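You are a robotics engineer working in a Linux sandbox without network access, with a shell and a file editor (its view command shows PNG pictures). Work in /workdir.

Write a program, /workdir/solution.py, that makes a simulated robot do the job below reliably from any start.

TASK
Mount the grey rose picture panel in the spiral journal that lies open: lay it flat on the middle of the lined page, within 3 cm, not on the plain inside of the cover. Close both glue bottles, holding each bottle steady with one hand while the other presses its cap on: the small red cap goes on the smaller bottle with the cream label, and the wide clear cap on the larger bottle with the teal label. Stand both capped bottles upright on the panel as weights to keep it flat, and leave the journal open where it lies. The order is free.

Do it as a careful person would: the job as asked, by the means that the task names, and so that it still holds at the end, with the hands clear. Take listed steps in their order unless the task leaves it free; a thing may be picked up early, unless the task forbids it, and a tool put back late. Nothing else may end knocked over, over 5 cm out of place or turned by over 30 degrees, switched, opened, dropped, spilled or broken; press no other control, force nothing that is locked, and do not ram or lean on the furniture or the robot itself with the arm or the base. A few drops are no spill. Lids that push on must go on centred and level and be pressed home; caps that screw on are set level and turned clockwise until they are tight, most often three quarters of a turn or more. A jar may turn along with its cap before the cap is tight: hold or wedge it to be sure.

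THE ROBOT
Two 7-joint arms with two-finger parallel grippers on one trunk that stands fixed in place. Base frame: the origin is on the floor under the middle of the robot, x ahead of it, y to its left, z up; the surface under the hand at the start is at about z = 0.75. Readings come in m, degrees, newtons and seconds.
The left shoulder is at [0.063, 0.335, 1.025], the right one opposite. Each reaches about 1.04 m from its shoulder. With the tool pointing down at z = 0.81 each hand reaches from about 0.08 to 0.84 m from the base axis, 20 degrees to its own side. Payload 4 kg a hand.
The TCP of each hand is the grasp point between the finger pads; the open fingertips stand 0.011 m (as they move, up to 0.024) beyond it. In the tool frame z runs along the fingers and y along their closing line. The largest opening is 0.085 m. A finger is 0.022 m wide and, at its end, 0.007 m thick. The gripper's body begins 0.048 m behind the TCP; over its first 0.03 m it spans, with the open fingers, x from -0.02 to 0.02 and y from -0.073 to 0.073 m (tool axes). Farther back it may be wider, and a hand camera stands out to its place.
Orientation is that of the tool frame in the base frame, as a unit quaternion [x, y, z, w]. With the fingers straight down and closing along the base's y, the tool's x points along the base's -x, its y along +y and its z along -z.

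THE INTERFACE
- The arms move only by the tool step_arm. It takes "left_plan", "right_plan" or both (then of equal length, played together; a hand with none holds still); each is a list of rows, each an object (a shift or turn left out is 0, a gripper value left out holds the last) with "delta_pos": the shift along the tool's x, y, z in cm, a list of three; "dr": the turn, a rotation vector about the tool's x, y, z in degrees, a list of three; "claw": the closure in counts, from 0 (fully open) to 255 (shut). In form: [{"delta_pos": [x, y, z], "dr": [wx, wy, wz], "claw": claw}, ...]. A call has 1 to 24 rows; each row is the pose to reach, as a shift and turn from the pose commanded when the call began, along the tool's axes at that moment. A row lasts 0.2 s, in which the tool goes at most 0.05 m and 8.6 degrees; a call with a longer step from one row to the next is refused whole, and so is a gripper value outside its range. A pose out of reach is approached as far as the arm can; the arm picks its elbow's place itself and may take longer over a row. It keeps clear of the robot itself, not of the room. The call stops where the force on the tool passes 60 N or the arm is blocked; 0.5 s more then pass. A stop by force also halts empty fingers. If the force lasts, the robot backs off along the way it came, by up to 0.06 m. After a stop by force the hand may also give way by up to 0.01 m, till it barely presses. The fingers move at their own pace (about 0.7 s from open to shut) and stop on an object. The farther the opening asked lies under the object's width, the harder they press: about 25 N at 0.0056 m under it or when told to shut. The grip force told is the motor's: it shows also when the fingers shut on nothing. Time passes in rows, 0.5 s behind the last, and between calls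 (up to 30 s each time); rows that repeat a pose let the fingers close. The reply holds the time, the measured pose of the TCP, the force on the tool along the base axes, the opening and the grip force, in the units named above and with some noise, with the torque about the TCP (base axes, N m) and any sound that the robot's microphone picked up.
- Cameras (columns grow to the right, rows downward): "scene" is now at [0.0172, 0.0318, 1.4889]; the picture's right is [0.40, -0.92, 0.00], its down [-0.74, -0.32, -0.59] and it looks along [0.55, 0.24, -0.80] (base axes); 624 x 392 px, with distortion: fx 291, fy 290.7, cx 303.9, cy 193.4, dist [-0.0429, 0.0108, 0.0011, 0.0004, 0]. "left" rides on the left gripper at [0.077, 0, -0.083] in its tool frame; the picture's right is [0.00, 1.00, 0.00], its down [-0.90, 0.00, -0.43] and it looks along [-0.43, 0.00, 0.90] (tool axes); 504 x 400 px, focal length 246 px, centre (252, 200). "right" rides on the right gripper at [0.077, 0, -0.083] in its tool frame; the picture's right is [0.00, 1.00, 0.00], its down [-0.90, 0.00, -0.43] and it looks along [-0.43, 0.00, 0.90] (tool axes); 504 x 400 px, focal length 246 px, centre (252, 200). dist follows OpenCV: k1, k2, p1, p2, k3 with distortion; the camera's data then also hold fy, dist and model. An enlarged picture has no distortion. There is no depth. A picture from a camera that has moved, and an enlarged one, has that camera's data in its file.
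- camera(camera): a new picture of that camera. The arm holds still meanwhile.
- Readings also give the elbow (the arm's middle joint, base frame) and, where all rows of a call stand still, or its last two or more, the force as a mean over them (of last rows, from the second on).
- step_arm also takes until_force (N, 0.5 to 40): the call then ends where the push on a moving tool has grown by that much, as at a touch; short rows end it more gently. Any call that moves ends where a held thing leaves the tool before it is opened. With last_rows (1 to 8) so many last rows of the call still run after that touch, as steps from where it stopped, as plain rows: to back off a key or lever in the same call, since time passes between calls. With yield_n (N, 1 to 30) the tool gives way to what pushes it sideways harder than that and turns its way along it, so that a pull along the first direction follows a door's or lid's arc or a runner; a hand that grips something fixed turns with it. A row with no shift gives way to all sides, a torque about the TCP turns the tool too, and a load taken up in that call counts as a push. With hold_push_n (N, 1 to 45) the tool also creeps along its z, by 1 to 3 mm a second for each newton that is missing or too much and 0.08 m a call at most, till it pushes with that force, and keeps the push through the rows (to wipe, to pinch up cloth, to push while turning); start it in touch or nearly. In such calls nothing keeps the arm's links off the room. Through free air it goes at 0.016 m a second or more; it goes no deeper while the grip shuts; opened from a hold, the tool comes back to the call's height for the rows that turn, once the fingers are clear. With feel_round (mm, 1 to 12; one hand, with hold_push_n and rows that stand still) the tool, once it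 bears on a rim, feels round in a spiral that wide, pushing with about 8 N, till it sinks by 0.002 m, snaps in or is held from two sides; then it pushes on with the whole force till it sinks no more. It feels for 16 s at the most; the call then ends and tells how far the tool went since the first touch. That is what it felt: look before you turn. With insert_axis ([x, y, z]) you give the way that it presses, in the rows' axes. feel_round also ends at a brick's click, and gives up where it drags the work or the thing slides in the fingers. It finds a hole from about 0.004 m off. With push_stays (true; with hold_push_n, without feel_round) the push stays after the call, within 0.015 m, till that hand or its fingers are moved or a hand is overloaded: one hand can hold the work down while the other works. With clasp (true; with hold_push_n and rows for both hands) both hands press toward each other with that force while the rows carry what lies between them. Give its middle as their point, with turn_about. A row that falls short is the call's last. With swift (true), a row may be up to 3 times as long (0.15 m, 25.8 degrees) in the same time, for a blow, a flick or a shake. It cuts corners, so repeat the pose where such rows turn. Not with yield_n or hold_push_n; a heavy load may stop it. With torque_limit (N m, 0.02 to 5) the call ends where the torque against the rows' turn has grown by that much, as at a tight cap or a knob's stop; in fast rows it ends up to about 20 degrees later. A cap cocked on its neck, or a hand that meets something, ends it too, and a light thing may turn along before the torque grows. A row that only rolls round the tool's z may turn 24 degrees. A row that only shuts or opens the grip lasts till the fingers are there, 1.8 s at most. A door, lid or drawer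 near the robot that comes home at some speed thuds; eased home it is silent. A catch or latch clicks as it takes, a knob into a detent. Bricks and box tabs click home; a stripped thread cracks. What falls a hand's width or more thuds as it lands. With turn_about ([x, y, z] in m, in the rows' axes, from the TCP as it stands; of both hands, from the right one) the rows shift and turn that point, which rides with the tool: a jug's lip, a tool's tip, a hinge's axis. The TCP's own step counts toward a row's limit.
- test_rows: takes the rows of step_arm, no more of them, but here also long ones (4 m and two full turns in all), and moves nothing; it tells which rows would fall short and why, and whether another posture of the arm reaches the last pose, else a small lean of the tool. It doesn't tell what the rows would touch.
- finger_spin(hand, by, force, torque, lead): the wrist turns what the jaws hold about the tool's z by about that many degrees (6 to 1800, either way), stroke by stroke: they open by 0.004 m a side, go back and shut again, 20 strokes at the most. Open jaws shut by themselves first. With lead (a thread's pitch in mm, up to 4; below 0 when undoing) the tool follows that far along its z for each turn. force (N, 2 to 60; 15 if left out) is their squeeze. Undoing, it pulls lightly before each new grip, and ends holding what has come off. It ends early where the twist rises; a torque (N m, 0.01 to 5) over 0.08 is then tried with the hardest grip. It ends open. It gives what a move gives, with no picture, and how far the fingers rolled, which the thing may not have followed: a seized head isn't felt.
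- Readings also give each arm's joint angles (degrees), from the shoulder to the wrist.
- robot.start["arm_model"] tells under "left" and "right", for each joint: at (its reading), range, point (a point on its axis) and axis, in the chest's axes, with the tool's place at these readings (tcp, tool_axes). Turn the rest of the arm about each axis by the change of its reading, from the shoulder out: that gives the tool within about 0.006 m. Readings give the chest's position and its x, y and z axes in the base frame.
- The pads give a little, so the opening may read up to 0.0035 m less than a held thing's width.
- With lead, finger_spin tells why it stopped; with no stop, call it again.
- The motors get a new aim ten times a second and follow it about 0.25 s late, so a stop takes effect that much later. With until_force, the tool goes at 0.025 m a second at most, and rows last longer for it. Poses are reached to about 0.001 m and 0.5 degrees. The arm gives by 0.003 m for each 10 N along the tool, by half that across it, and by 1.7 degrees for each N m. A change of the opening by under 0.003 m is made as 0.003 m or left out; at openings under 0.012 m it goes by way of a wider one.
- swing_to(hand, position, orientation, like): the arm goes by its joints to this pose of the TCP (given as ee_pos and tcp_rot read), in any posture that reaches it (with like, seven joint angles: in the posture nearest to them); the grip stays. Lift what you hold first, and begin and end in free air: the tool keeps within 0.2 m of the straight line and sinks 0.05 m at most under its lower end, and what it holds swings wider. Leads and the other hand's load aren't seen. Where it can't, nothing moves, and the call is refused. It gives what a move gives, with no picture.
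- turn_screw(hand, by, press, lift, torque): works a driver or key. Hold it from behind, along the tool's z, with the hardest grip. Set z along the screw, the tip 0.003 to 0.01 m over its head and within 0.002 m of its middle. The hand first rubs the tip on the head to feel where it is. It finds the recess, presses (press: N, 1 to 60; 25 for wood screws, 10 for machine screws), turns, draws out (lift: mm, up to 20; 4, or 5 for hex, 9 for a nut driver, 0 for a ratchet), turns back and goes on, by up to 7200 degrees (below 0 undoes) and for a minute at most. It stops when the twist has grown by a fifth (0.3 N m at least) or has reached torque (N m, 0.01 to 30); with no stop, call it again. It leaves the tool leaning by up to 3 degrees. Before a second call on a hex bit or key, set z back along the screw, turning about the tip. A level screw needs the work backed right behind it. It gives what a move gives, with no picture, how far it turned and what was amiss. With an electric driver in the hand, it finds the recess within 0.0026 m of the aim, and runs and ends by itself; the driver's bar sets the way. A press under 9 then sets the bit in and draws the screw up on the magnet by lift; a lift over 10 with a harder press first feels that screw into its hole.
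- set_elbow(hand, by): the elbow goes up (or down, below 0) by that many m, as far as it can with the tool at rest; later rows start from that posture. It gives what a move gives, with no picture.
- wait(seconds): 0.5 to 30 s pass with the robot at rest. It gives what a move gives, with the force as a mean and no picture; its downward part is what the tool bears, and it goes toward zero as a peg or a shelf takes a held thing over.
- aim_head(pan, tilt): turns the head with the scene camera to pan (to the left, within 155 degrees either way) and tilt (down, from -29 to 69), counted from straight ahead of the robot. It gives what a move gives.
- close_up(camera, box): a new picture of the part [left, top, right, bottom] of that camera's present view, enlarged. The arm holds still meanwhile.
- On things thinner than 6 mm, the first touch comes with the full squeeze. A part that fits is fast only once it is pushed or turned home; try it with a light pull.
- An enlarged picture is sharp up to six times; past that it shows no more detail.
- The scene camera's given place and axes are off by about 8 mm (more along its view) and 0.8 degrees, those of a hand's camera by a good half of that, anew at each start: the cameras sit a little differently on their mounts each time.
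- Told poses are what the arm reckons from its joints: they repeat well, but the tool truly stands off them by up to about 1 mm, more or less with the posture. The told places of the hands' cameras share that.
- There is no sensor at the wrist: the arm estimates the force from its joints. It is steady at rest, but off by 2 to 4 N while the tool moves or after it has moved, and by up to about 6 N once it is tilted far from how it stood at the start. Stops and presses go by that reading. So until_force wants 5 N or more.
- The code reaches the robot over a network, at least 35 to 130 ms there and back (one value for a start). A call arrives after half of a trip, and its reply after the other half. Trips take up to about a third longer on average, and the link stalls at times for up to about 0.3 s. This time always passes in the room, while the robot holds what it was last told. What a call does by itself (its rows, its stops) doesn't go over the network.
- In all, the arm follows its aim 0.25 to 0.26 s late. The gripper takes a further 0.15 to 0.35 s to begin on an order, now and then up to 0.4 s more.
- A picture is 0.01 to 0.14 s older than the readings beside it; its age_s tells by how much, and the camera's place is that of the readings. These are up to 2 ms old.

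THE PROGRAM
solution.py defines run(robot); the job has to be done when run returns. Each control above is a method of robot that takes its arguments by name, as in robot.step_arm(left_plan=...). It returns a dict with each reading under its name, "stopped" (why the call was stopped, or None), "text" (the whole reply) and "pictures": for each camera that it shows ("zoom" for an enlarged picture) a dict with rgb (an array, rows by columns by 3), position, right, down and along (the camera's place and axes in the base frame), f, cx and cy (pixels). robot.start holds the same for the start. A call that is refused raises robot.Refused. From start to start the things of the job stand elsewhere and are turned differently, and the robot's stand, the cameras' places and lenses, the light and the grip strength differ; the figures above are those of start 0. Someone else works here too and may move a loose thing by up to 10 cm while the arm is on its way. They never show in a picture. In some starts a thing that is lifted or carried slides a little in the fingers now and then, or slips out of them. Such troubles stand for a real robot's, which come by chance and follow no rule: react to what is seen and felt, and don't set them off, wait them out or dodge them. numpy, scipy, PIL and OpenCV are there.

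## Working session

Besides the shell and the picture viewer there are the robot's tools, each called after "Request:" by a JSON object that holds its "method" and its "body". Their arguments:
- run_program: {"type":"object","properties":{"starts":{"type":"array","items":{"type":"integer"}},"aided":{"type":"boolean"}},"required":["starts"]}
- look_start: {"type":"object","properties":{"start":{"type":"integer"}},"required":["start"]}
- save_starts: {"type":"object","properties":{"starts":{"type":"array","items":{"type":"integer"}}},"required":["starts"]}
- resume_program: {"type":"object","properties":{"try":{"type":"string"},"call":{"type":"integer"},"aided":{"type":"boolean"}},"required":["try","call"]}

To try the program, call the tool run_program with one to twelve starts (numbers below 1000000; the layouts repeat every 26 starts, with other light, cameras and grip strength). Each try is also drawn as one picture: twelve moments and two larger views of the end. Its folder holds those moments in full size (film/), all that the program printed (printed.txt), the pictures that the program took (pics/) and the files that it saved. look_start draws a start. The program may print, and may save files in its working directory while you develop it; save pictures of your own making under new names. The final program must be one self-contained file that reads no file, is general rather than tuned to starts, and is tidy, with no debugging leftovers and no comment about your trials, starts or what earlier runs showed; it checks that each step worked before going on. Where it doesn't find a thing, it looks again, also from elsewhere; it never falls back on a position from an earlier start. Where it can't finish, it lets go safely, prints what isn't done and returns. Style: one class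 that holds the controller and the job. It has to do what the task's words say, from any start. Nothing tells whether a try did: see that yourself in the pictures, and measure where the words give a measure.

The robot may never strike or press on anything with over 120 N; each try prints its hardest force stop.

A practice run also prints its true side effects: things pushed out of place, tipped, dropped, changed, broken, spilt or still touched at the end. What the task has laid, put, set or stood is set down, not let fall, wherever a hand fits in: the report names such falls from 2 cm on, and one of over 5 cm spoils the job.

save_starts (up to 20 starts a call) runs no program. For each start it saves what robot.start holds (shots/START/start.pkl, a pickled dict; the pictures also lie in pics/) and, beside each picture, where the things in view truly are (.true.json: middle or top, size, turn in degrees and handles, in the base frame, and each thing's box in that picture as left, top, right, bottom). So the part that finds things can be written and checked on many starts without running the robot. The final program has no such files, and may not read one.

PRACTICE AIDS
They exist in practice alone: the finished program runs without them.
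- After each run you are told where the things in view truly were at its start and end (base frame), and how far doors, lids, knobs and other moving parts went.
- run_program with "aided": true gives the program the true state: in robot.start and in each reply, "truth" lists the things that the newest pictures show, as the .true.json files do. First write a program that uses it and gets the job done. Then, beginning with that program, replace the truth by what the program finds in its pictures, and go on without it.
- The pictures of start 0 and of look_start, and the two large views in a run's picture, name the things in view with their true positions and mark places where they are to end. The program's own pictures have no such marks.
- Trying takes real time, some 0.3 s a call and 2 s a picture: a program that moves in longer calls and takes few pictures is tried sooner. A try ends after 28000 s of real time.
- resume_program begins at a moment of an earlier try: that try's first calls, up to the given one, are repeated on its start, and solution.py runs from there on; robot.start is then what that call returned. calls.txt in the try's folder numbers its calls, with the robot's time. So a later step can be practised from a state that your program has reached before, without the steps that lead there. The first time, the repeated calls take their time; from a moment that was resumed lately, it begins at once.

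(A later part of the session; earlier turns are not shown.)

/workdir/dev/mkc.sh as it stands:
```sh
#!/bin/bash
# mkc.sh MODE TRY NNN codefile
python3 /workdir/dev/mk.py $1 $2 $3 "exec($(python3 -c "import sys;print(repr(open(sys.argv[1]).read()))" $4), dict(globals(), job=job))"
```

```bash
cd /workdir && grep -l "joint 1, 6" runs/0[234]*/log.txt; ls runs/040_start112 | grep step; cat > /tmp/c1.py <<'E'
job.things['paper bottle']=(np.array([0.651,0.057,0.75]),np.eye(3)); job.things.pop('red cap',None)
job.state=job.robot.start
E
n=$(ls runs/040_start112 | grep step | tail -1 | cut -c4-6); dev/mkc.sh dev 040_start112 $n /tmp/c1.py
```

```text
runs/024_start23/log.txt
cp_016_step.pkl
cp_086_step.pkl
cp_167_step.pkl
resume at call 167
1676 lines
```

Request:
{"method": "resume_program", "body": {"try": "038_start112", "call": 409, "aided": true}}

```text
start 112: the program ran to its end; ended at 817 s after 134 calls; force stops 0; side effects: none; picture: runs/041_start112/film.png
truly, at the start (base frame, m): rose picture panel middle [0.365, 0.004, 0.751], turned -90.0 degrees; first chipboard page of the brown journal middle [0.41, 0.252, 0.765], turned to -0.0 degrees (shut 0.0, open 180.0); paper glue bottle middle [0.545, -0.227, 0.806], turned 0.0 degrees; tacky glue bottle middle [0.654, -0.045, 0.815], turned 161.0 degrees; clear glue cap middle [0.52, 0.1, 0.767], turned -90.0 degrees; second chipboard page of the brown journal middle [0.411, 0.252, 0.762], turned to -0.0 degrees (shut 0.0, open 180.0); third chipboard page of the brown journal middle [0.411, 0.252, 0.76], turned to -0.0 degrees (shut 0.0, open 180.0); fourth chipboard page of the brown journal middle [0.41, 0.252, 0.758], turned to -0.0 degrees (shut 0.0, open 180.0); fifth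 chipboard page of the brown journal middle [0.411, 0.252, 0.756], turned to -0.0 degrees (shut 0.0, open 180.0); sixth chipboard page of the brown journal middle [0.411, 0.252, 0.753], turned to -0.0 degrees (shut 0.0, open 180.0); brown spiral journal middle [0.412, 0.26, 0.761], turned -102.0 degrees; small pale pink paper rose middle [0.716, 0.249, 0.759], turned 89.0 degrees; ivory paper rosebud middle [0.706, 0.274, 0.757], turned -12.0 degrees; small pale pink paper rose middle [0.728, 0.278, 0.759], turned -120.0 degrees; small pale pink paper rose middle [0.75, 0.238, 0.759], turned 96.0 degrees; pale pink paper rosebud middle [0.739, 0.258, 0.758], turned 155.0 degrees
truly, at the end (base frame, m): rose picture panel middle [0.406, 0.247, 0.766], turned -101.0 degrees; first chipboard page of the brown journal middle [0.41, 0.252, 0.765], turned to -0.0 degrees (shut 0.0, open 180.0); paper glue bottle middle [0.363, 0.237, 0.823], turned 53.0 degrees; tacky glue bottle middle [0.445, 0.258, 0.832], turned 152.0 degrees; clear glue cap middle [0.445, 0.258, 0.887], turned -76.0 degrees; red nozzle cap middle [0.363, 0.237, 0.873], turned -149.0 degrees; brown journal cover middle [0.442, 0.401, 0.751], turned to 180.0 degrees (shut 0.0, open 180.0); second chipboard page of the brown journal middle [0.411, 0.252, 0.762], turned to -0.0 degrees (shut 0.0, open 180.0); pencil middle [0.575, -0.32, 0.754], turned -87.0 degrees; third chipboard page of the brown journal middle [0.411, 0.252, 0.76], turned to -0.0 degrees (shut 0.0, open 180.0); fourth chipboard page of the brown journal middle [0.41, 0.252, 0.758], turned to -0.0 degrees (shut 0.0, open 180.0); fifth chipboard page of the brown journal middle [0.411, 0.252, 0.756], turned to -0.0 degrees (shut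 0.0, open 180.0); brown spiral journal middle [0.412, 0.26, 0.761], turned -102.0 degrees; ivory paper rosebud middle [0.706, 0.274, 0.757], turned -12.0 degrees; card sheet middle [0.709, 0.511, 0.752], its own corners [[0.567, 0.618, 0.752], [0.572, 0.398, 0.752], [0.852, 0.404, 0.752], [0.847, 0.624, 0.752]], 100% lying open; small pale pink paper rose middle [0.728, 0.278, 0.759], turned -120.0 degrees
truly, parts that move: first chipboard page of the brown journal turns from 0 (shut) to 180 (open) degrees: -0 at the start, -0 to -0 on the way, -0 at the end; second chipboard page of the brown journal turns from 0 (shut) to 180 (open) degrees: -0 at the start, -0 to -0 on the way, -0 at the end; third chipboard page of the brown journal turns from 0 (shut) to 180 (open) degrees: -0 at the start, -0 to -0 on the way, -0 at the end; fourth chipboard page of the brown journal turns from 0 (shut) to 180 (open) degrees: -0 at the start, -0 to -0 on the way, -0 at the end; fifth chipboard page of the brown journal turns from 0 (shut) to 180 (open) degrees: -0 at the start, -0 to -0 on the way, -0 at the end; sixth chipboard page of the brown journal turns from 0 (shut) to 180 (open) degrees: -0 at the start, -0 to -0 on the way, -0 at the end; brown journal cover turns from 0 (shut) to 180 (open) degrees: 180 at the start, 180 to 180 on the way, 180 at the end; lamp shade turns from -35 (shut) to 20 (open) degrees: 0 at the start, 0 to 0 on the way, 0 at the end
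Trouble: no clear way for the left hand
The job is done.
calls 301 time 817.0
```

Request:
{"method": "resume_program", "body": {"try": "038_start112", "call": 369, "aided": true}}

```text
start 112: the program ran to its end; ended at 837 s after 171 calls; force stops 0; side effects: none; picture: runs/042_start112/film.png
truly, at the start (base frame, m): rose picture panel middle [0.365, 0.004, 0.751], turned -90.0 degrees; first chipboard page of the brown journal middle [0.41, 0.252, 0.765], turned to -0.0 degrees (shut 0.0, open 180.0); paper glue bottle middle [0.545, -0.227, 0.806], turned 0.0 degrees; tacky glue bottle middle [0.654, -0.045, 0.815], turned 161.0 degrees; clear glue cap middle [0.52, 0.1, 0.767], turned -90.0 degrees; second chipboard page of the brown journal middle [0.411, 0.252, 0.762], turned to -0.0 degrees (shut 0.0, open 180.0); third chipboard page of the brown journal middle [0.411, 0.252, 0.76], turned to -0.0 degrees (shut 0.0, open 180.0); fourth chipboard page of the brown journal middle [0.41, 0.252, 0.758], turned to -0.0 degrees (shut 0.0, open 180.0); fifth chipboard page of the brown journal middle [0.411, 0.252, 0.756], turned to -0.0 degrees (shut 0.0, open 180.0); sixth chipboard page of the brown journal middle [0.411, 0.252, 0.753], turned to -0.0 degrees (shut 0.0, open 180.0); brown spiral journal middle [0.412, 0.26, 0.761], turned -102.0 degrees; small pale pink paper rose middle [0.716, 0.249, 0.759], turned 89.0 degrees; ivory paper rosebud middle [0.706, 0.274, 0.757], turned -12.0 degrees; small pale pink paper rose middle [0.728, 0.278, 0.759], turned -120.0 degrees; small pale pink paper rose middle [0.75, 0.238, 0.759], turned 96.0 degrees; pale pink paper rosebud middle [0.739, 0.258, 0.758], turned 155.0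 degrees
truly, at the end (base frame, m): rose picture panel middle [0.406, 0.247, 0.766], turned -101.0 degrees; first chipboard page of the brown journal middle [0.41, 0.252, 0.765], turned to -0.0 degrees (shut 0.0, open 180.0); paper glue bottle middle [0.364, 0.237, 0.823], turned 67.0 degrees; tacky glue bottle middle [0.445, 0.258, 0.832], turned 152.0 degrees; clear glue cap middle [0.445, 0.258, 0.887], turned -76.0 degrees; red nozzle cap middle [0.364, 0.237, 0.873], turned -154.0 degrees; brown journal cover middle [0.442, 0.401, 0.751], turned to 180.0 degrees (shut 0.0, open 180.0); second chipboard page of the brown journal middle [0.411, 0.252, 0.762], turned to -0.0 degrees (shut 0.0, open 180.0); third chipboard page of the brown journal middle [0.411, 0.252, 0.76], turned to -0.0 degrees (shut 0.0, open 180.0); pencil middle [0.575, -0.32, 0.754], turned -87.0 degrees; fourth chipboard page of the brown journal middle [0.41, 0.252, 0.758], turned to -0.0 degrees (shut 0.0, open 180.0); fifth chipboard page of the brown journal middle [0.411, 0.252, 0.756], turned to -0.0 degrees (shut 0.0, open 180.0); sixth chipboard page of the brown journal middle [0.411, 0.252, 0.753], turned to -0.0 degrees (shut 0.0, open 180.0); brown spiral journal middle [0.412, 0.26, 0.761], turned -102.0 degrees; ivory paper rosebud middle [0.706, 0.274, 0.757], turned -12.0 degrees; card sheet middle [0.709, 0.511, 0.752], its own corners [[0.567, 0.618, 0.752], [0.572, 0.398, 0.752], [0.852, 0.404, 0.752], [0.847, 0.624, 0.752]], 100% lying open
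truly, parts that move: first chipboard page of the brown journal turns from 0 (shut) to 180 (open) degrees: -0 at the start, -0 to -0 on the way, -0 at the end; second chipboard page of the brown journal turns from 0 (shut) to 180 (open) degrees: -0 at the start, -0 to -0 on the way, -0 at the end; third chipboard page of the brown journal turns from 0 (shut) to 180 (open) degrees: -0 at the start, -0 to -0 on the way, -0 at the end; fourth chipboard page of the brown journal turns from 0 (shut) to 180 (open) degrees: -0 at the start, -0 to -0 on the way, -0 at the end; fifth chipboard page of the brown journal turns from 0 (shut) to 180 (open) degrees: -0 at the start, -0 to -0 on the way, -0 at the end; sixth chipboard page of the brown journal turns from 0 (shut) to 180 (open) degrees: -0 at the start, -0 to -0 on the way, -0 at the end; brown journal cover turns from 0 (shut) to 180 (open) degrees: 180 at the start, 180 to 180 on the way, 180 at the end; lamp shade turns from -35 (shut) to 20 (open) degrees: 0 at the start, 0 to 0 on the way, 0 at the end
Trouble: the paper bottle slipped in the fingers
The job is done.
calls 338 time 837.1
```

```bash
cd /workdir && python3 dev/mk.py final && awk 'length>120' solution.py; grep -n "note(\|checkpoint\|debug\|truth\|open(" solution.py; wc -l solution.py; python3 -m pyflakes solution.py 2>/dev/null; python3 -c "import ast;ast.parse(open('solution.py').read())"; cp solution.py final_043.py; diff final_038.py final_043.py
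```

```text
1595 lines
1595 solution.py
257a258,263
>     def eased(self, hand):
>         """A hand's pose, rolled about the fingers if they are empty and the wrist is near the end of its range."""
>         (origin, turn), roll = self.pose(hand), self.state[hand + '_joint angles'][6]
>         excess = 0 if hand in self.held or abs(roll) < 150 else roll - 110 * np.sign(roll)
>         return origin, turn @ self.turned(UP, -SIDE[hand] * excess)
> 
260c266
<         origin, turn = self.lifted(hand, self.pose(hand), CRUISE + 0.06)
---
>         origin, turn = self.lifted(hand, self.eased(hand), CRUISE + 0.06)
393c399
<             first, last = self.backed(start, out), self.backed(goal, into)
---
>             first, last = self.backed(self.eased(hand), out), self.backed(goal, into)
1211a1218,1234
>     def lying_place(self, name, ideal):
>         """A bare spot for a held, lying thing and the hand's pose over it, the thing's top turned to the right.
> 
>         It is turned only as far as the wrist's range and the reach allow.
>         """
>         hand = HAND_FOR[name]
>         (offset, own), now, obstacles = self.held[hand][1], self.pose(hand)[1], self.obstacles(hand)
>         facing = self.bearing(now[:, 0])
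>         turns = [self.turned(UP, angle) @ now for angle in range(-120, 121, 15) if abs(facing + angle) < 115]
>         turns.sort(key=lambda turn: (turn @ own)[1, 2])
>         for turn, spot in product(turns, self.free_spots(name, ideal)):
>             goal = (self.resting(name, spot, turn @ own[:, 2])[0] + 0.02 * UP - turn @ offset, turn)
>             if (self.in_reach(hand, goal) and self.in_reach(hand, (spot + 0.03 * UP, self.tool(0)))
>                     and self.apart(self.swept(hand, [goal, self.backed(goal, 0.07)]), obstacles).min() > 0.03):
>                 return spot, goal
>         raise RuntimeError(f'no place to lay the {name}')
> 
1213c1236
<         """Lays a lying thing on a bare spot where the fingers can come straight down, its top turned to the right."""
---
>         """Lays a lying thing where, and so that, it is easier to take."""
1217,1227c1240,1241
<         in_hand = self.held[hand][1]
<         forward = self.pose(hand)[1][:, 0] * np.sign(in_hand[1][0, 2])
<         turn = self.turned(UP, np.clip(-self.bearing(self.turned(UP, 90) @ forward), -80, 80))
<         turn = turn @ self.pose(hand)[1]
<         for spot in self.free_spots(name, ideal):
<             goal = (self.resting(name, spot, turn @ in_hand[1][:, 2])[0] + 0.02 * UP - turn @ in_hand[0], turn)
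<             room = self.apart(self.swept(hand, [goal, self.backed(goal, 0.07)]), self.obstacles(hand)).min()
<             if room > 0.03 and self.in_reach(hand, goal) and self.in_reach(hand, (spot + 0.03 * UP, self.tool(0))):
<                 break
<         else:
<             raise RuntimeError(f'no place to lay the {name}')
---
>         spot, goal = self.lying_place(name, ideal)
>         forward = goal[1][:, 0] * np.sign(self.held[hand][1][1][0, 2])
1231c1245
<         axis = self.unit(turn @ [np.sign(in_hand[1][0, 2]), 0, 0] * [1, 1, 0]) + self.things[name][1][:, 2] * UP
---
>         axis = self.unit(forward * [1, 1, 0]) + self.things[name][1][:, 2] * UP
1233a1248
>         self.go_home(hand)
1446d1460
<         self.go_home('left')
```

Request:
{"method": "run_program", "body": {"starts": [122,123,124,125,126,127,128,129,130,131,132,133]}}

```text
start 122: the program ran to its end; ended at 401 s after 261 calls; force stops 0; side effects: none; picture: runs/043_start122/film.png
truly, at the start (base frame, m): rose picture panel middle [0.343, -0.364, 0.751], turned -90.0 degrees; first chipboard page of the brown journal middle [0.41, 0.202, 0.765], turned to -0.0 degrees (shut 0.0, open 180.0); paper glue bottle middle [0.68, -0.038, 0.806], turned 15.0 degrees; tacky glue bottle middle [0.715, 0.028, 0.815], turned -18.0 degrees; second chipboard page of the brown journal middle [0.41, 0.202, 0.762], turned to -0.0 degrees (shut 0.0, open 180.0); third chipboard page of the brown journal middle [0.411, 0.202, 0.76], turned to -0.0 degrees (shut 0.0, open 180.0); fourth chipboard page of the brown journal middle [0.41, 0.202, 0.758], turned to -0.0 degrees (shut 0.0, open 180.0); clear glue cap middle [0.52, 0.05, 0.767], turned -90.0 degrees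; fifth chipboard page of the brown journal middle [0.41, 0.202, 0.756], turned to -0.0 degrees (shut 0.0, open 180.0); sixth chipboard page of the brown journal middle [0.411, 0.202, 0.753], turned to -0.0 degrees (shut 0.0, open 180.0); brown spiral journal middle [0.412, 0.21, 0.761], turned -102.0 degrees; brown journal cover middle [0.442, 0.351, 0.751], turned to 180.0 degrees (shut 0.0, open 180.0); small pale pink paper rose middle [0.716, 0.199, 0.759], turned 89.0 degrees; ivory paper rosebud middle [0.706, 0.224, 0.757], turned -12.0 degrees; bone folder middle [0.595, -0.183, 0.752], turned 82.0 degrees; pencil middle [0.575, -0.37, 0.754], turned -87.0 degrees
truly, at the end (base frame, m): rose picture panel middle [0.41, 0.213, 0.766], turned -102.0 degrees; first chipboard page of the brown journal middle [0.411, 0.202, 0.765], turned to -0.0 degrees (shut 0.0, open 180.0); paper glue bottle middle [0.369, 0.195, 0.823], turned 46.0 degrees; tacky glue bottle middle [0.451, 0.225, 0.832], turned 72.0 degrees; clear glue cap middle [0.451, 0.225, 0.887], turned -67.0 degrees; red nozzle cap middle [0.369, 0.195, 0.873], turned -95.0 degrees; brown journal cover middle [0.442, 0.351, 0.751], turned to 180.0 degrees (shut 0.0, open 180.0); pencil middle [0.575, -0.37, 0.754], turned -87.0 degrees; second chipboard page of the brown journal middle [0.411, 0.203, 0.762], turned to -0.0 degrees (shut 0.0, open 180.0); fourth chipboard page of the brown journal middle [0.411, 0.202, 0.758], turned to -0.0 degrees (shut 0.0, open 180.0); fifth chipboard page of the brown journal middle [0.411, 0.203, 0.756], turned to -0.0 degrees (shut 0.0, open 180.0); brown spiral journal middle [0.412, 0.211, 0.761], turned -102.0 degrees; bone folder middle [0.595, -0.183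, 0.752], turned 82.0 degrees; card sheet middle [0.709, 0.461, 0.752], its own corners [[0.567, 0.568, 0.752], [0.572, 0.348, 0.752], [0.852, 0.354, 0.752], [0.847, 0.574, 0.752]], 100% lying open; ivory paper rosebud middle [0.706, 0.224, 0.757], turned -12.0 degrees
truly, parts that move: first chipboard page of the brown journal turns from 0 (shut) to 180 (open) degrees: -0 at the start, -0 to -0 on the way, -0 at the end; second chipboard page of the brown journal turns from 0 (shut) to 180 (open) degrees: -0 at the start, -0 to -0 on the way, -0 at the end; third chipboard page of the brown journal turns from 0 (shut) to 180 (open) degrees: -0 at the start, -0 to -0 on the way, -0 at the end; fourth chipboard page of the brown journal turns from 0 (shut) to 180 (open) degrees: -0 at the start, -0 to -0 on the way, -0 at the end; fifth chipboard page of the brown journal turns from 0 (shut) to 180 (open) degrees: -0 at the start, -0 to -0 on the way, -0 at the end; sixth chipboard page of the brown journal turns from 0 (shut) to 180 (open) degrees: -0 at the start, -0 to -0 on the way, -0 at the end; brown journal cover turns from 0 (shut) to 180 (open) degrees: 180 at the start, 180 to 180 on the way, 180 at the end; lamp shade turns from -35 (shut) to 20 (open) degrees: 0 at the start, 0 to 0 on the way, 0 at the end
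The job is done.

start 123: the program ran to its end; ended at 515 s after 321 calls; force stops 0; side effects: none; picture: runs/043_start123/film.png
truly, at the start (base frame, m): rose picture panel middle [0.338, -0.08, 0.751], turned -90.0 degrees; first chipboard page of the brown journal middle [0.41, 0.252, 0.765], turned to -0.0 degrees (shut 0.0, open 180.0); paper glue bottle middle [0.546, -0.124, 0.806], turned -57.0 degrees; tacky glue bottle middle [0.533, -0.038, 0.815], turned 148.0 degrees; clear glue cap middle [0.52, 0.1, 0.767], turned -90.0 degrees; second chipboard page of the brown journal middle [0.41, 0.252, 0.762], turned to -0.0 degrees (shut 0.0, open 180.0); fourth chipboard page of the brown journal middle [0.41, 0.252, 0.758], turned to -0.0 degrees (shut 0.0, open 180.0); pencil middle [0.575, -0.32, 0.754], turned -87.0 degrees; bone folder middle [0.595, -0.133, 0.752], turned 82.0 degrees; brown spiral journal middle [0.412, 0.26, 0.761], turned -102.0 degrees; small pale pink paper rose middle [0.716, 0.249, 0.759], turned 89.0 degrees; ivory paper rosebud middle [0.706, 0.274, 0.757], turned -12.0 degrees; eraser middle [0.7, -0.135, 0.756], turned -70.0 degrees; brown journal cover middle [0.442, 0.401, 0.751], turned to 180.0 degrees (shut 0.0, open 180.0); small pale pink paper rose middle [0.728, 0.278, 0.759], turned -120.0 degrees; pale pink paper rosebud middle [0.739, 0.258, 0.758], turned 155.0 degrees
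truly, at the end (base frame, m): rose picture panel middle [0.41, 0.259, 0.766], turned -103.0 degrees; first chipboard page of the brown journal middle [0.41, 0.252, 0.765], turned to -0.0 degrees (shut 0.0, open 180.0); paper glue bottle middle [0.38, 0.249, 0.823], turned -48.0 degrees; tacky glue bottle middle [0.453, 0.272, 0.832], turned -107.0 degrees; clear glue cap middle [0.453, 0.272, 0.887], turned -81.0 degrees; red nozzle cap middle [0.38, 0.249, 0.873], turned 101.0 degrees; brown journal cover middle [0.442, 0.401, 0.751], turned to 180.0 degrees (shut 0.0, open 180.0); second chipboard page of the brown journal middle [0.41, 0.252, 0.762], turned to -0.0 degrees (shut 0.0, open 180.0); pencil middle [0.575, -0.32, 0.754], turned -87.0 degrees; third chipboard page of the brown journal middle [0.411, 0.252, 0.76], turned to -0.0 degrees (shut 0.0, open 180.0); fourth chipboard page of the brown journal middle [0.41, 0.252, 0.758], turned to -0.0 degrees (shut 0.0, open 180.0); fifth chipboard page of the brown journal middle [0.41, 0.252, 0.756], turned to -0.0 degrees (shut 0.0, open 180.0); brown spiral journal middle [0.412, 0.26, 0.761], turned -102.0 degrees; ivory paper rosebud middle [0.706, 0.274, 0.757], turned -12.0 degrees; card sheet middle [0.709, 0.511, 0.752], its own corners [[0.566, 0.618, 0.752], [0.572, 0.398, 0.752], [0.852, 0.405, 0.752], [0.846, 0.625, 0.752]], 100% lying open; small pale pink paper rose middle [0.728, 0.278, 0.759], turned -120.0 degrees
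truly, parts that move: first chipboard page of the brown journal turns from 0 (shut) to 180 (open) degrees: -0 at the start, -0 to -0 on the way, -0 at the end; second chipboard page of the brown journal turns from 0 (shut) to 180 (open) degrees: -0 at the start, -0 to -0 on the way, -0 at the end; fourth chipboard page of the brown journal turns from 0 (shut) to 180 (open) degrees: -0 at the start, -0 to -0 on the way, -0 at the end; brown journal cover turns from 0 (shut) to 180 (open) degrees: 180 at the start, 180 to 180 on the way, 180 at the end; glue gun trigger slides from 0 (shut) to 12 (open) mm: -0 at the start, -0 to -0 on the way, -0 at the end; third chipboard page of the brown journal turns from 0 (shut) to 180 (open) degrees: -0 at the start, -0 to -0 on the way, -0 at the end; fifth chipboard page of the brown journal turns from 0 (shut) to 180 (open) degrees: -0 at the start, -0 to -0 on the way, -0 at the end; sixth chipboard page of the brown journal turns from 0 (shut) to 180 (open) degrees: -0 at the start, -0 to -0 on the way, -0 at the end
Trouble: the red cap has shifted in the fingers
The job is done.

start 124: the program ran to its end; ended at 420 s after 265 calls; force stops 0; side effects: none; picture: runs/043_start124/film.png
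truly, at the start (base frame, m): rose picture panel middle [0.477, -0.134, 0.751], turned -90.0 degrees; first chipboard page of the brown journal middle [0.41, 0.252, 0.765], turned to -0.0 degrees (shut 0.0, open 180.0); paper glue bottle middle [0.731, 0.076, 0.806], turned 101.0 degrees; tacky glue bottle middle [0.791, -0.022, 0.815], turned -171.0 degrees; bone folder middle [0.595, -0.133, 0.752], turned 82.0 degrees; second chipboard page of the brown journal middle [0.411, 0.252, 0.762], turned to -0.0 degrees (shut 0.0, open 180.0); third chipboard page of the brown journal middle [0.411, 0.252, 0.76], turned to -0.0 degrees (shut 0.0, open 180.0); fourth chipboard page of the brown journal middle [0.41, 0.252, 0.758], turned to -0.0 degrees (shut 0.0, open 180.0); fifth chipboard page of the brown journal middle [0.411, 0.252, 0.756], turned to -0.0 degrees (shut 0.0, open 180.0); pencil middle [0.575, -0.32, 0.754], turned -87.0 degrees; brown spiral journal middle [0.412, 0.26, 0.761], turned -102.0 degrees; clear glue cap middle [0.52, 0.1, 0.767], turned -90.0 degrees; eraser middle [0.7, -0.135, 0.756], turned -70.0 degrees; brown journal cover middle [0.442, 0.401, 0.751], turned to 180.0 degrees (shut 0.0, open 180.0); ivory paper rosebud middle [0.706, 0.274, 0.757], turned -12.0 degrees; small pale pink paper rose middle [0.716, 0.249, 0.759], turned 89.0 degrees
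truly, at the end (base frame, m): rose picture panel middle [0.409, 0.247, 0.766], turned -100.0 degrees; first chipboard page of the brown journal middle [0.41, 0.252, 0.765], turned to -0.0 degrees (shut 0.0, open 180.0); paper glue bottle middle [0.365, 0.228, 0.823], turned 121.0 degrees; tacky glue bottle middle [0.444, 0.258, 0.832], turned -163.0 degrees; clear glue cap middle [0.444, 0.258, 0.887], turned -94.0 degrees; red nozzle cap middle [0.365, 0.228, 0.873], turned -94.0 degrees; brown journal cover middle [0.442, 0.401, 0.751], turned to 180.0 degrees (shut 0.0, open 180.0); second chipboard page of the brown journal middle [0.411, 0.252, 0.762], turned to -0.0 degrees (shut 0.0, open 180.0); third chipboard page of the brown journal middle [0.411, 0.252, 0.76], turned to -0.0 degrees (shut 0.0, open 180.0); pencil middle [0.575, -0.32, 0.754], turned -87.0 degrees; fourth chipboard page of the brown journal middle [0.41, 0.252, 0.758], turned to -0.0 degrees (shut 0.0, open 180.0); fifth chipboard page of the brown journal middle [0.411, 0.252, 0.756], turned to -0.0 degrees (shut 0.0, open 180.0); brown spiral journal middle [0.412, 0.26, 0.761], turned -102.0 degrees; ivory paper rosebud middle [0.706, 0.274, 0.757], turned -12.0 degrees; card sheet middle [0.709, 0.511, 0.752], its own corners [[0.567, 0.618, 0.752], [0.572, 0.398, 0.752], [0.852, 0.404, 0.752], [0.847, 0.624, 0.752]], 100% lying open; small pale pink paper rose middle [0.728, 0.278, 0.759], turned -120.0 degrees
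truly, parts that move: first chipboard page of the brown journal turns from 0 (shut) to 180 (open) degrees: -0 at the start, -0 to -0 on the way, -0 at the end; second chipboard page of the brown journal turns from 0 (shut) to 180 (open) degrees: -0 at the start, -0 to -0 on the way, -0 at the end; third chipboard page of the brown journal turns from 0 (shut) to 180 (open) degrees: -0 at the start, -0 to -0 on the way, -0 at the end; fourth chipboard page of the brown journal turns from 0 (shut) to 180 (open) degrees: -0 at the start, -0 to -0 on the way, -0 at the end; fifth chipboard page of the brown journal turns from 0 (shut) to 180 (open) degrees: -0 at the start, -0 to -0 on the way, -0 at the end; brown journal cover turns from 0 (shut) to 180 (open) degrees: 180 at the start, 180 to 180 on the way, 180 at the end; glue gun switch slides from 0 (shut) to 7 (open) mm: 0 at the start, 0 to 0 on the way, 0 at the end; sixth chipboard page of the brown journal turns from 0 (shut) to 180 (open) degrees: -0 at the start, -0 to -0 on the way, -0 at the end
The job is done.

start 125: the program ran to its end; ended at 573 s after 374 calls; force stops 0; side effects: none; picture: runs/043_start125/film.png
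truly, at the start (base frame, m): rose picture panel middle [0.314, -0.029, 0.751], turned -90.0 degrees; first chipboard page of the brown journal middle [0.36, 0.302, 0.765], turned to -0.0 degrees (shut 0.0, open 180.0); paper glue bottle middle [0.741, 0.104, 0.806], turned 78.0 degrees; tacky glue bottle middle [0.531, 0.056, 0.815], turned 88.0 degrees; bone folder middle [0.545, -0.083, 0.752], turned 82.0 degrees; second chipboard page of the brown journal middle [0.361, 0.302, 0.762], turned to -0.0 degrees (shut 0.0, open 180.0); third chipboard page of the brown journal middle [0.361, 0.302, 0.76], turned to -0.0 degrees (shut 0.0, open 180.0); fourth chipboard page of the brown journal middle [0.36, 0.302, 0.758], turned to -0.0 degrees (shut 0.0, open 180.0); fifth chipboard page of the brown journal middle [0.361, 0.302, 0.756], turned to -0.0 degrees (shut 0.0, open 180.0); sixth chipboard page of the brown journal middle [0.361, 0.302, 0.753], turned to -0.0 degrees (shut 0.0, open 180.0); brown spiral journal middle [0.362, 0.31, 0.761], turned -102.0 degrees; clear glue cap middle [0.47, 0.15, 0.767], turned -90.0 degrees; pencil middle [0.525, -0.27, 0.754], turned -87.0 degrees; eraser middle [0.65, -0.085, 0.756], turned -70.0 degrees; brown journal cover middle [0.392, 0.451, 0.751], turned to 180.0 degrees (shut 0.0, open 180.0); ivory paper rosebud middle [0.656, 0.324, 0.757], turned -12.0 degrees
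truly, at the end (base frame, m): rose picture panel middle [0.359, 0.305, 0.766], turned -102.0 degrees; first chipboard page of the brown journal middle [0.36, 0.302, 0.765], turned to -0.0 degrees (shut 0.0, open 180.0); paper glue bottle middle [0.327, 0.296, 0.823], turned 124.0 degrees; tacky glue bottle middle [0.398, 0.32, 0.832], turned 94.0 degrees; clear glue cap middle [0.398, 0.32, 0.887], turned -92.0 degrees; red nozzle cap middle [0.327, 0.296, 0.873], turned -79.0 degrees; brown journal cover middle [0.392, 0.451, 0.751], turned to 180.0 degrees (shut 0.0, open 180.0); second chipboard page of the brown journal middle [0.361, 0.302, 0.762], turned to -0.0 degrees (shut 0.0, open 180.0); third chipboard page of the brown journal middle [0.361, 0.302, 0.76], turned to -0.0 degrees (shut 0.0, open 180.0); fourth chipboard page of the brown journal middle [0.36, 0.302, 0.758], turned to -0.0 degrees (shut 0.0, open 180.0); fifth chipboard page of the brown journal middle [0.361, 0.302, 0.756], turned to -0.0 degrees (shut 0.0, open 180.0); brown spiral journal middle [0.362, 0.31, 0.761], turned -102.0 degrees; pencil middle [0.525, -0.27, 0.754], turned -87.0 degrees; ivory paper rosebud middle [0.656, 0.324, 0.757], turned -12.0 degrees; small pale pink paper rose middle [0.666, 0.299, 0.759], turned 89.0 degrees; small pale pink paper rose middle [0.678, 0.328, 0.759], turned -120.0 degrees
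truly, parts that move: first chipboard page of the brown journal turns from 0 (shut) to 180 (open) degrees: -0 at the start, -0 to -0 on the way, -0 at the end; second chipboard page of the brown journal turns from 0 (shut) to 180 (open) degrees: -0 at the start, -0 to -0 on the way, -0 at the end; third chipboard page of the brown journal turns from 0 (shut) to 180 (open) degrees: -0 at the start, -0 to -0 on the way, -0 at the end; fourth chipboard page of the brown journal turns from 0 (shut) to 180 (open) degrees: -0 at the start, -0 to -0 on the way, -0 at the end; fifth chipboard page of the brown journal turns from 0 (shut) to 180 (open) degrees: -0 at the start, -0 to -0 on the way, -0 at the end; sixth chipboard page of the brown journal turns from 0 (shut) to 180 (open) degrees: -0 at the start, -0 to -0 on the way, -0 at the end; brown journal cover turns from 0 (shut) to 180 (open) degrees: 180 at the start, 180 to 180 on the way, 180 at the end; lamp shade turns from -35 (shut) to 20 (open) degrees: 0 at the start, 0 to 0 on the way, 0 at the end
Trouble: the red cap has shifted in the fingers
Trouble: the paper bottle slipped in the fingers
The job is done.

start 126: the program ran to its end; ended at 511 s after 319 calls; force stops 0; side effects: none; picture: runs/043_start126/film.png
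truly, at the start (base frame, m): rose picture panel middle [0.361, -0.312, 0.751], turned -90.0 degrees; first chipboard page of the brown journal middle [0.36, 0.252, 0.765], turned to -0.0 degrees (shut 0.0, open 180.0); paper glue bottle middle [0.583, 0.075, 0.806], turned 157.0 degrees; tacky glue bottle middle [0.756, 0.007, 0.815], turned 22.0 degrees; second chipboard page of the brown journal middle [0.36, 0.252, 0.762], turned to -0.0 degrees (shut 0.0, open 180.0); third chipboard page of the brown journal middle [0.361, 0.252, 0.76], turned to -0.0 degrees (shut 0.0, open 180.0); fourth chipboard page of the brown journal middle [0.36, 0.252, 0.758], turned to -0.0 degrees (shut 0.0, open 180.0); fifth chipboard page of the brown journal middle [0.36, 0.252, 0.756], turned to -0.0 degrees (shut 0.0, open 180.0); clear glue cap middle [0.47, 0.1, 0.767], turned -90.0 degrees; sixth chipboard page of the brown journal middle [0.361, 0.252, 0.753], turned to -0.0 degrees (shut 0.0, open 180.0); brown spiral journal middle [0.362, 0.26, 0.761], turned -102.0 degrees; bone folder middle [0.545, -0.133, 0.752], turned 82.0 degrees; brown journal cover middle [0.392, 0.401, 0.751], turned to 180.0 degrees (shut 0.0, open 180.0); pencil middle [0.525, -0.32, 0.754], turned -87.0 degrees; eraser middle [0.65, -0.135, 0.756], turned -70.0 degrees; ivory paper rosebud middle [0.656, 0.274, 0.757], turned -12.0 degrees
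truly, at the end (base frame, m): rose picture panel middle [0.359, 0.263, 0.766], turned -103.0 degrees; first chipboard page of the brown journal middle [0.36, 0.252, 0.765], turned to -0.0 degrees (shut 0.0, open 180.0); paper glue bottle middle [0.329, 0.253, 0.823], turned 178.0 degrees; tacky glue bottle middle [0.399, 0.274, 0.832], turned 26.0 degrees; clear glue cap middle [0.399, 0.274, 0.887], turned -77.0 degrees; red nozzle cap middle [0.329, 0.253, 0.873], turned -110.0 degrees; brown journal cover middle [0.392, 0.401, 0.751], turned to 180.0 degrees (shut 0.0, open 180.0); pencil middle [0.525, -0.32, 0.754], turned -87.0 degrees; second chipboard page of the brown journal middle [0.36, 0.252, 0.762], turned to -0.0 degrees (shut 0.0, open 180.0); third chipboard page of the brown journal middle [0.361, 0.252, 0.76], turned to -0.0 degrees (shut 0.0, open 180.0); fourth chipboard page of the brown journal middle [0.36, 0.252, 0.758], turned to -0.0 degrees (shut 0.0, open 180.0); fifth chipboard page of the brown journal middle [0.36, 0.252, 0.756], turned to -0.0 degrees (shut 0.0, open 180.0); brown spiral journal middle [0.362, 0.26, 0.761], turned -102.0 degrees; ivory paper rosebud middle [0.656, 0.274, 0.757], turned -12.0 degrees; card sheet middle [0.659, 0.511, 0.752], its own corners [[0.516, 0.618, 0.752], [0.522, 0.398, 0.752], [0.802, 0.405, 0.752], [0.796, 0.625, 0.752]], 100% lying open; small pale pink paper rose middle [0.678, 0.278, 0.759], turned -120.0 degrees
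truly, parts that move: first chipboard page of the brown journal turns from 0 (shut) to 180 (open) degrees: -0 at the start, -0 to -0 on the way, -0 at the end; second chipboard page of the brown journal turns from 0 (shut) to 180 (open) degrees: -0 at the start, -0 to -0 on the way, -0 at the end; third chipboard page of the brown journal turns from 0 (shut) to 180 (open) degrees: -0 at the start, -0 to -0 on the way, -0 at the end; fourth chipboard page of the brown journal turns from 0 (shut) to 180 (open) degrees: -0 at the start, -0 to -0 on the way, -0 at the end; fifth chipboard page of the brown journal turns from 0 (shut) to 180 (open) degrees: -0 at the start, -0 to -0 on the way, -0 at the end; sixth chipboard page of the brown journal turns from 0 (shut) to 180 (open) degrees: -0 at the start, -0 to -0 on the way, -0 at the end; brown journal cover turns from 0 (shut) to 180 (open) degrees: 180 at the start, 180 to 180 on the way, 180 at the end; lamp shade turns from -35 (shut) to 20 (open) degrees: 0 at the start, 0 to 0 on the way, 0 at the end
Trouble: the tacky bottle slipped in the fingers
The job is done.

start 127: the program ran to its end; ended at 560 s after 386 calls; force stops 0; side effects: none; picture: runs/043_start127/film.png
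truly, at the start (base frame, m): rose picture panel middle [0.38, -0.183, 0.751], turned -90.0 degrees; first chipboard page of the brown journal middle [0.41, 0.252, 0.765], turned to -0.0 degrees (shut 0.0, open 180.0); paper glue bottle middle [0.724, -0.043, 0.806], turned -44.0 degrees; tacky glue bottle middle [0.713, 0.069, 0.815], turned 66.0 degrees; bone folder middle [0.595, -0.133, 0.752], turned 82.0 degrees; clear glue cap middle [0.52, 0.1, 0.767], turned -90.0 degrees; second chipboard page of the brown journal middle [0.41, 0.252, 0.762], turned to -0.0 degrees (shut 0.0, open 180.0); third chipboard page of the brown journal middle [0.411, 0.252, 0.76], turned to -0.0 degrees (shut 0.0, open 180.0); fourth chipboard page of the brown journal middle [0.41, 0.252, 0.758], turned to -0.0 degrees (shut 0.0, open 180.0); fifth chipboard page of the brown journal middle [0.41, 0.252, 0.756], turned to -0.0 degrees (shut 0.0, open 180.0); sixth chipboard page of the brown journal middle [0.411, 0.252, 0.753], turned to -0.0 degrees (shut 0.0, open 180.0); brown spiral journal middle [0.412, 0.26, 0.761], turned -102.0 degrees; pencil middle [0.575, -0.32, 0.754], turned -87.0 degrees; eraser middle [0.7, -0.135, 0.756], turned -70.0 degrees; brown journal cover middle [0.442, 0.401, 0.751], turned to 180.0 degrees (shut 0.0, open 180.0)
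truly, at the end (base frame, m): rose picture panel middle [0.404, 0.248, 0.766], turned -102.0 degrees; first chipboard page of the brown journal middle [0.41, 0.252, 0.765], turned to -0.0 degrees (shut 0.0, open 180.0); paper glue bottle middle [0.371, 0.236, 0.823], turned -23.0 degrees; tacky glue bottle middle [0.44, 0.262, 0.832], turned 126.0 degrees; clear glue cap middle [0.44, 0.262, 0.887], turned -67.0 degrees; red nozzle cap middle [0.371, 0.236, 0.873], turned -92.0 degrees; brown journal cover middle [0.442, 0.401, 0.751], turned to 180.0 degrees (shut 0.0, open 180.0); second chipboard page of the brown journal middle [0.41, 0.252, 0.762], turned to -0.0 degrees (shut 0.0, open 180.0); pencil middle [0.575, -0.32, 0.754], turned -87.0 degrees; fourth chipboard page of the brown journal middle [0.41, 0.252, 0.758], turned to -0.0 degrees (shut 0.0, open 180.0); fifth chipboard page of the brown journal middle [0.41, 0.252, 0.756], turned to -0.0 degrees (shut 0.0, open 180.0); brown spiral journal middle [0.412, 0.26, 0.761], turned -102.0 degrees; ivory paper rosebud middle [0.706, 0.274, 0.757], turned -12.0 degrees; card sheet middle [0.709, 0.511, 0.752], its own corners [[0.566, 0.618, 0.752], [0.572, 0.398, 0.752], [0.852, 0.405, 0.752], [0.846, 0.625, 0.752]], 100% lying open; small pale pink paper rose middle [0.728, 0.278, 0.759], turned -120.0 degrees; small pale pink paper rose middle [0.716, 0.249, 0.759], turned 89.0 degrees
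truly, parts that move: first chipboard page of the brown journal turns from 0 (shut) to 180 (open) degrees: -0 at the start, -0 to -0 on the way, -0 at the end; second chipboard page of the brown journal turns from 0 (shut) to 180 (open) degrees: -0 at the start, -0 to -0 on the way, -0 at the end; third chipboard page of the brown journal turns from 0 (shut) to 180 (open) degrees: -0 at the start, -0 to -0 on the way, -0 at the end; fourth chipboard page of the brown journal turns from 0 (shut) to 180 (open) degrees: -0 at the start, -0 to -0 on the way, -0 at the end; fifth chipboard page of the brown journal turns from 0 (shut) to 180 (open) degrees: -0 at the start, -0 to -0 on the way, -0 at the end; sixth chipboard page of the brown journal turns from 0 (shut) to 180 (open) degrees: -0 at the start, -0 to -0 on the way, -0 at the end; brown journal cover turns from 0 (shut) to 180 (open) degrees: 180 at the start, 180 to 180 on the way, 180 at the end; lamp shade turns from -35 (shut) to 20 (open) degrees: 0 at the start, 0 to 0 on the way, 0 at the end
Trouble: the panel slipped in the fingers
Trouble: the panel slipped in the fingers
The job is done.

start 128: the program ran to its end; ended at 700 s after 431 calls; force stops 0; side effects: none; picture: runs/043_start128/film.png
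truly, at the start (base frame, m): rose picture panel middle [0.364, -0.196, 0.751], turned -90.0 degrees; first chipboard page of the brown journal middle [0.41, 0.302, 0.765], turned to -0.0 degrees (shut 0.0, open 180.0); paper glue bottle middle [0.591, 0.111, 0.806], turned -165.0 degrees; tacky glue bottle middle [0.81, 0.091, 0.815], turned 131.0 degrees; clear glue cap middle [0.52, 0.15, 0.767], turned -90.0 degrees; second chipboard page of the brown journal middle [0.411, 0.302, 0.762], turned to -0.0 degrees (shut 0.0, open 180.0); third chipboard page of the brown journal middle [0.411, 0.302, 0.76], turned to -0.0 degrees (shut 0.0, open 180.0); fourth chipboard page of the brown journal middle [0.41, 0.302, 0.758], turned to -0.0 degrees (shut 0.0, open 180.0); fifth chipboard page of the brown journal middle [0.411, 0.302, 0.756], turned to -0.0 degrees (shut 0.0, open 180.0); sixth chipboard page of the brown journal middle [0.411, 0.302, 0.753], turned to -0.0 degrees (shut 0.0, open 180.0); brown spiral journal middle [0.412, 0.31, 0.761], turned -102.0 degrees; bone folder middle [0.595, -0.083, 0.752], turned 82.0 degrees; pencil middle [0.575, -0.27, 0.754], turned -87.0 degrees; small pale pink paper rose middle [0.716, 0.299, 0.759], turned 89.0 degrees; ivory paper rosebud middle [0.706, 0.324, 0.757], turned -12.0 degrees; brown journal cover middle [0.442, 0.451, 0.751], turned to 180.0 degrees (shut 0.0, open 180.0)
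truly, at the end (base frame, m): rose picture panel middle [0.411, 0.313, 0.766], turned -102.0 degrees; first chipboard page of the brown journal middle [0.41, 0.302, 0.765], turned to -0.0 degrees (shut 0.0, open 180.0); paper glue bottle middle [0.384, 0.307, 0.823], turned -175.0 degrees; tacky glue bottle middle [0.453, 0.328, 0.832], turned 149.0 degrees; clear glue cap middle [0.453, 0.328, 0.887], turned -134.0 degrees; red nozzle cap middle [0.384, 0.307, 0.873], turned 161.0 degrees; brown journal cover middle [0.442, 0.451, 0.751], turned to 180.0 degrees (shut 0.0, open 180.0); second chipboard page of the brown journal middle [0.411, 0.302, 0.762], turned to -0.0 degrees (shut 0.0, open 180.0); third chipboard page of the brown journal middle [0.411, 0.302, 0.76], turned to -0.0 degrees (shut 0.0, open 180.0); fourth chipboard page of the brown journal middle [0.41, 0.302, 0.758], turned to -0.0 degrees (shut 0.0, open 180.0); fifth chipboard page of the brown journal middle [0.411, 0.302, 0.756], turned to -0.0 degrees (shut 0.0, open 180.0); brown spiral journal middle [0.412, 0.31, 0.761], turned -102.0 degrees; pencil middle [0.575, -0.27, 0.754], turned -87.0 degrees; ivory paper rosebud middle [0.706, 0.324, 0.757], turned -12.0 degrees; small pale pink paper rose middle [0.716, 0.299, 0.759], turned 89.0 degrees; small pale pink paper rose middle [0.728, 0.328, 0.759], turned -120.0 degrees
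truly, parts that move: first chipboard page of the brown journal turns from 0 (shut) to 180 (open) degrees: -0 at the start, -0 to -0 on the way, -0 at the end; second chipboard page of the brown journal turns from 0 (shut) to 180 (open) degrees: -0 at the start, -0 to -0 on the way, -0 at the end; third chipboard page of the brown journal turns from 0 (shut) to 180 (open) degrees: -0 at the start, -0 to -0 on the way, -0 at the end; fourth chipboard page of the brown journal turns from 0 (shut) to 180 (open) degrees: -0 at the start, -0 to -0 on the way, -0 at the end; fifth chipboard page of the brown journal turns from 0 (shut) to 180 (open) degrees: -0 at the start, -0 to -0 on the way, -0 at the end; sixth chipboard page of the brown journal turns from 0 (shut) to 180 (open) degrees: -0 at the start, -0 to -0 on the way, -0 at the end; brown journal cover turns from 0 (shut) to 180 (open) degrees: 180 at the start, 180 to 180 on the way, 180 at the end; lamp shade turns from -35 (shut) to 20 (open) degrees: 0 at the start, 0 to 0 on the way, 0 at the end
Trouble: the tacky bottle slipped in the fingers
Trouble: the red cap slipped in the fingers
Trouble: the red cap slipped in the fingers
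Trouble: the red cap slipped in the fingers
The job is done.

start 129: the program ran to its end; ended at 413 s after 282 calls; force stops 0; side effects: none; picture: runs/043_start129/film.png
truly, at the start (base frame, m): rose picture panel middle [0.294, -0.157, 0.751], turned -90.0 degrees; first chipboard page of the brown journal middle [0.36, 0.252, 0.765], turned to -0.0 degrees (shut 0.0, open 180.0); paper glue bottle middle [0.644, -0.049, 0.806], turned 153.0 degrees; tacky glue bottle middle [0.717, -0.057, 0.815], turned -128.0 degrees; clear glue cap middle [0.47, 0.1, 0.767], turned -90.0 degrees; second chipboard page of the brown journal middle [0.361, 0.252, 0.762], turned to -0.0 degrees (shut 0.0, open 180.0); third chipboard page of the brown journal middle [0.361, 0.252, 0.76], turned to -0.0 degrees (shut 0.0, open 180.0); fourth chipboard page of the brown journal middle [0.36, 0.252, 0.758], turned to -0.0 degrees (shut 0.0, open 180.0); fifth chipboard page of the brown journal middle [0.361, 0.252, 0.756], turned to -0.0 degrees (shut 0.0, open 180.0); sixth chipboard page of the brown journal middle [0.361, 0.252, 0.753], turned to -0.0 degrees (shut 0.0, open 180.0); brown spiral journal middle [0.362, 0.26, 0.761], turned -102.0 degrees; pencil middle [0.525, -0.32, 0.754], turned -87.0 degrees; bone folder middle [0.545, -0.133, 0.752], turned 82.0 degrees; small pale pink paper rose middle [0.666, 0.249, 0.759], turned 89.0 degrees; ivory paper rosebud middle [0.656, 0.274, 0.757], turned -12.0 degrees; small pale pink paper rose middle [0.678, 0.278, 0.759], turned -120.0 degrees
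truly, at the end (base frame, m): rose picture panel middle [0.358, 0.255, 0.766], turned -102.0 degrees; first chipboard page of the brown journal middle [0.36, 0.252, 0.765], turned to -0.0 degrees (shut 0.0, open 180.0); paper glue bottle middle [0.316, 0.242, 0.823], turned -132.0 degrees; tacky glue bottle middle [0.397, 0.27, 0.832], turned -118.0 degrees; clear glue cap middle [0.397, 0.27, 0.887], turned -80.0 degrees; red nozzle cap middle [0.316, 0.242, 0.873], turned -100.0 degrees; brown journal cover middle [0.392, 0.401, 0.751], turned to 180.0 degrees (shut 0.0, open 180.0); pencil middle [0.525, -0.32, 0.754], turned -87.0 degrees; second chipboard page of the brown journal middle [0.361, 0.252, 0.762], turned to -0.0 degrees (shut 0.0, open 180.0); third chipboard page of the brown journal middle [0.361, 0.252, 0.76], turned to -0.0 degrees (shut 0.0, open 180.0); fourth chipboard page of the brown journal middle [0.36, 0.252, 0.758], turned to -0.0 degrees (shut 0.0, open 180.0); fifth chipboard page of the brown journal middle [0.361, 0.252, 0.756], turned to -0.0 degrees (shut 0.0, open 180.0); brown spiral journal middle [0.362, 0.26, 0.761], turned -102.0 degrees; ivory paper rosebud middle [0.656, 0.274, 0.757], turned -12.0 degrees; card sheet middle [0.659, 0.511, 0.752], its own corners [[0.517, 0.618, 0.752], [0.522, 0.398, 0.752], [0.802, 0.404, 0.752], [0.797, 0.624, 0.752]], 100% lying open; small pale pink paper rose middle [0.678, 0.278, 0.759], turned -120.0 degrees
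truly, parts that move: first chipboard page of the brown journal turns from 0 (shut) to 180 (open) degrees: -0 at the start, -0 to -0 on the way, -0 at the end; second chipboard page of the brown journal turns from 0 (shut) to 180 (open) degrees: -0 at the start, -0 to -0 on the way, -0 at the end; third chipboard page of the brown journal turns from 0 (shut) to 180 (open) degrees: -0 at the start, -0 to -0 on the way, -0 at the end; fourth chipboard page of the brown journal turns from 0 (shut) to 180 (open) degrees: -0 at the start, -0 to -0 on the way, -0 at the end; fifth chipboard page of the brown journal turns from 0 (shut) to 180 (open) degrees: -0 at the start, -0 to -0 on the way, -0 at the end; sixth chipboard page of the brown journal turns from 0 (shut) to 180 (open) degrees: -0 at the start, -0 to -0 on the way, -0 at the end; brown journal cover turns from 0 (shut) to 180 (open) degrees: 180 at the start, 180 to 180 on the way, 180 at the end; lamp shade turns from -35 (shut) to 20 (open) degrees: 0 at the start, 0 to 0 on the way, 0 at the end
The job is done.

start 130: the program ran to its end; ended at 497 s after 307 calls; force stops 0; side effects: none; picture: runs/043_start130/film.png
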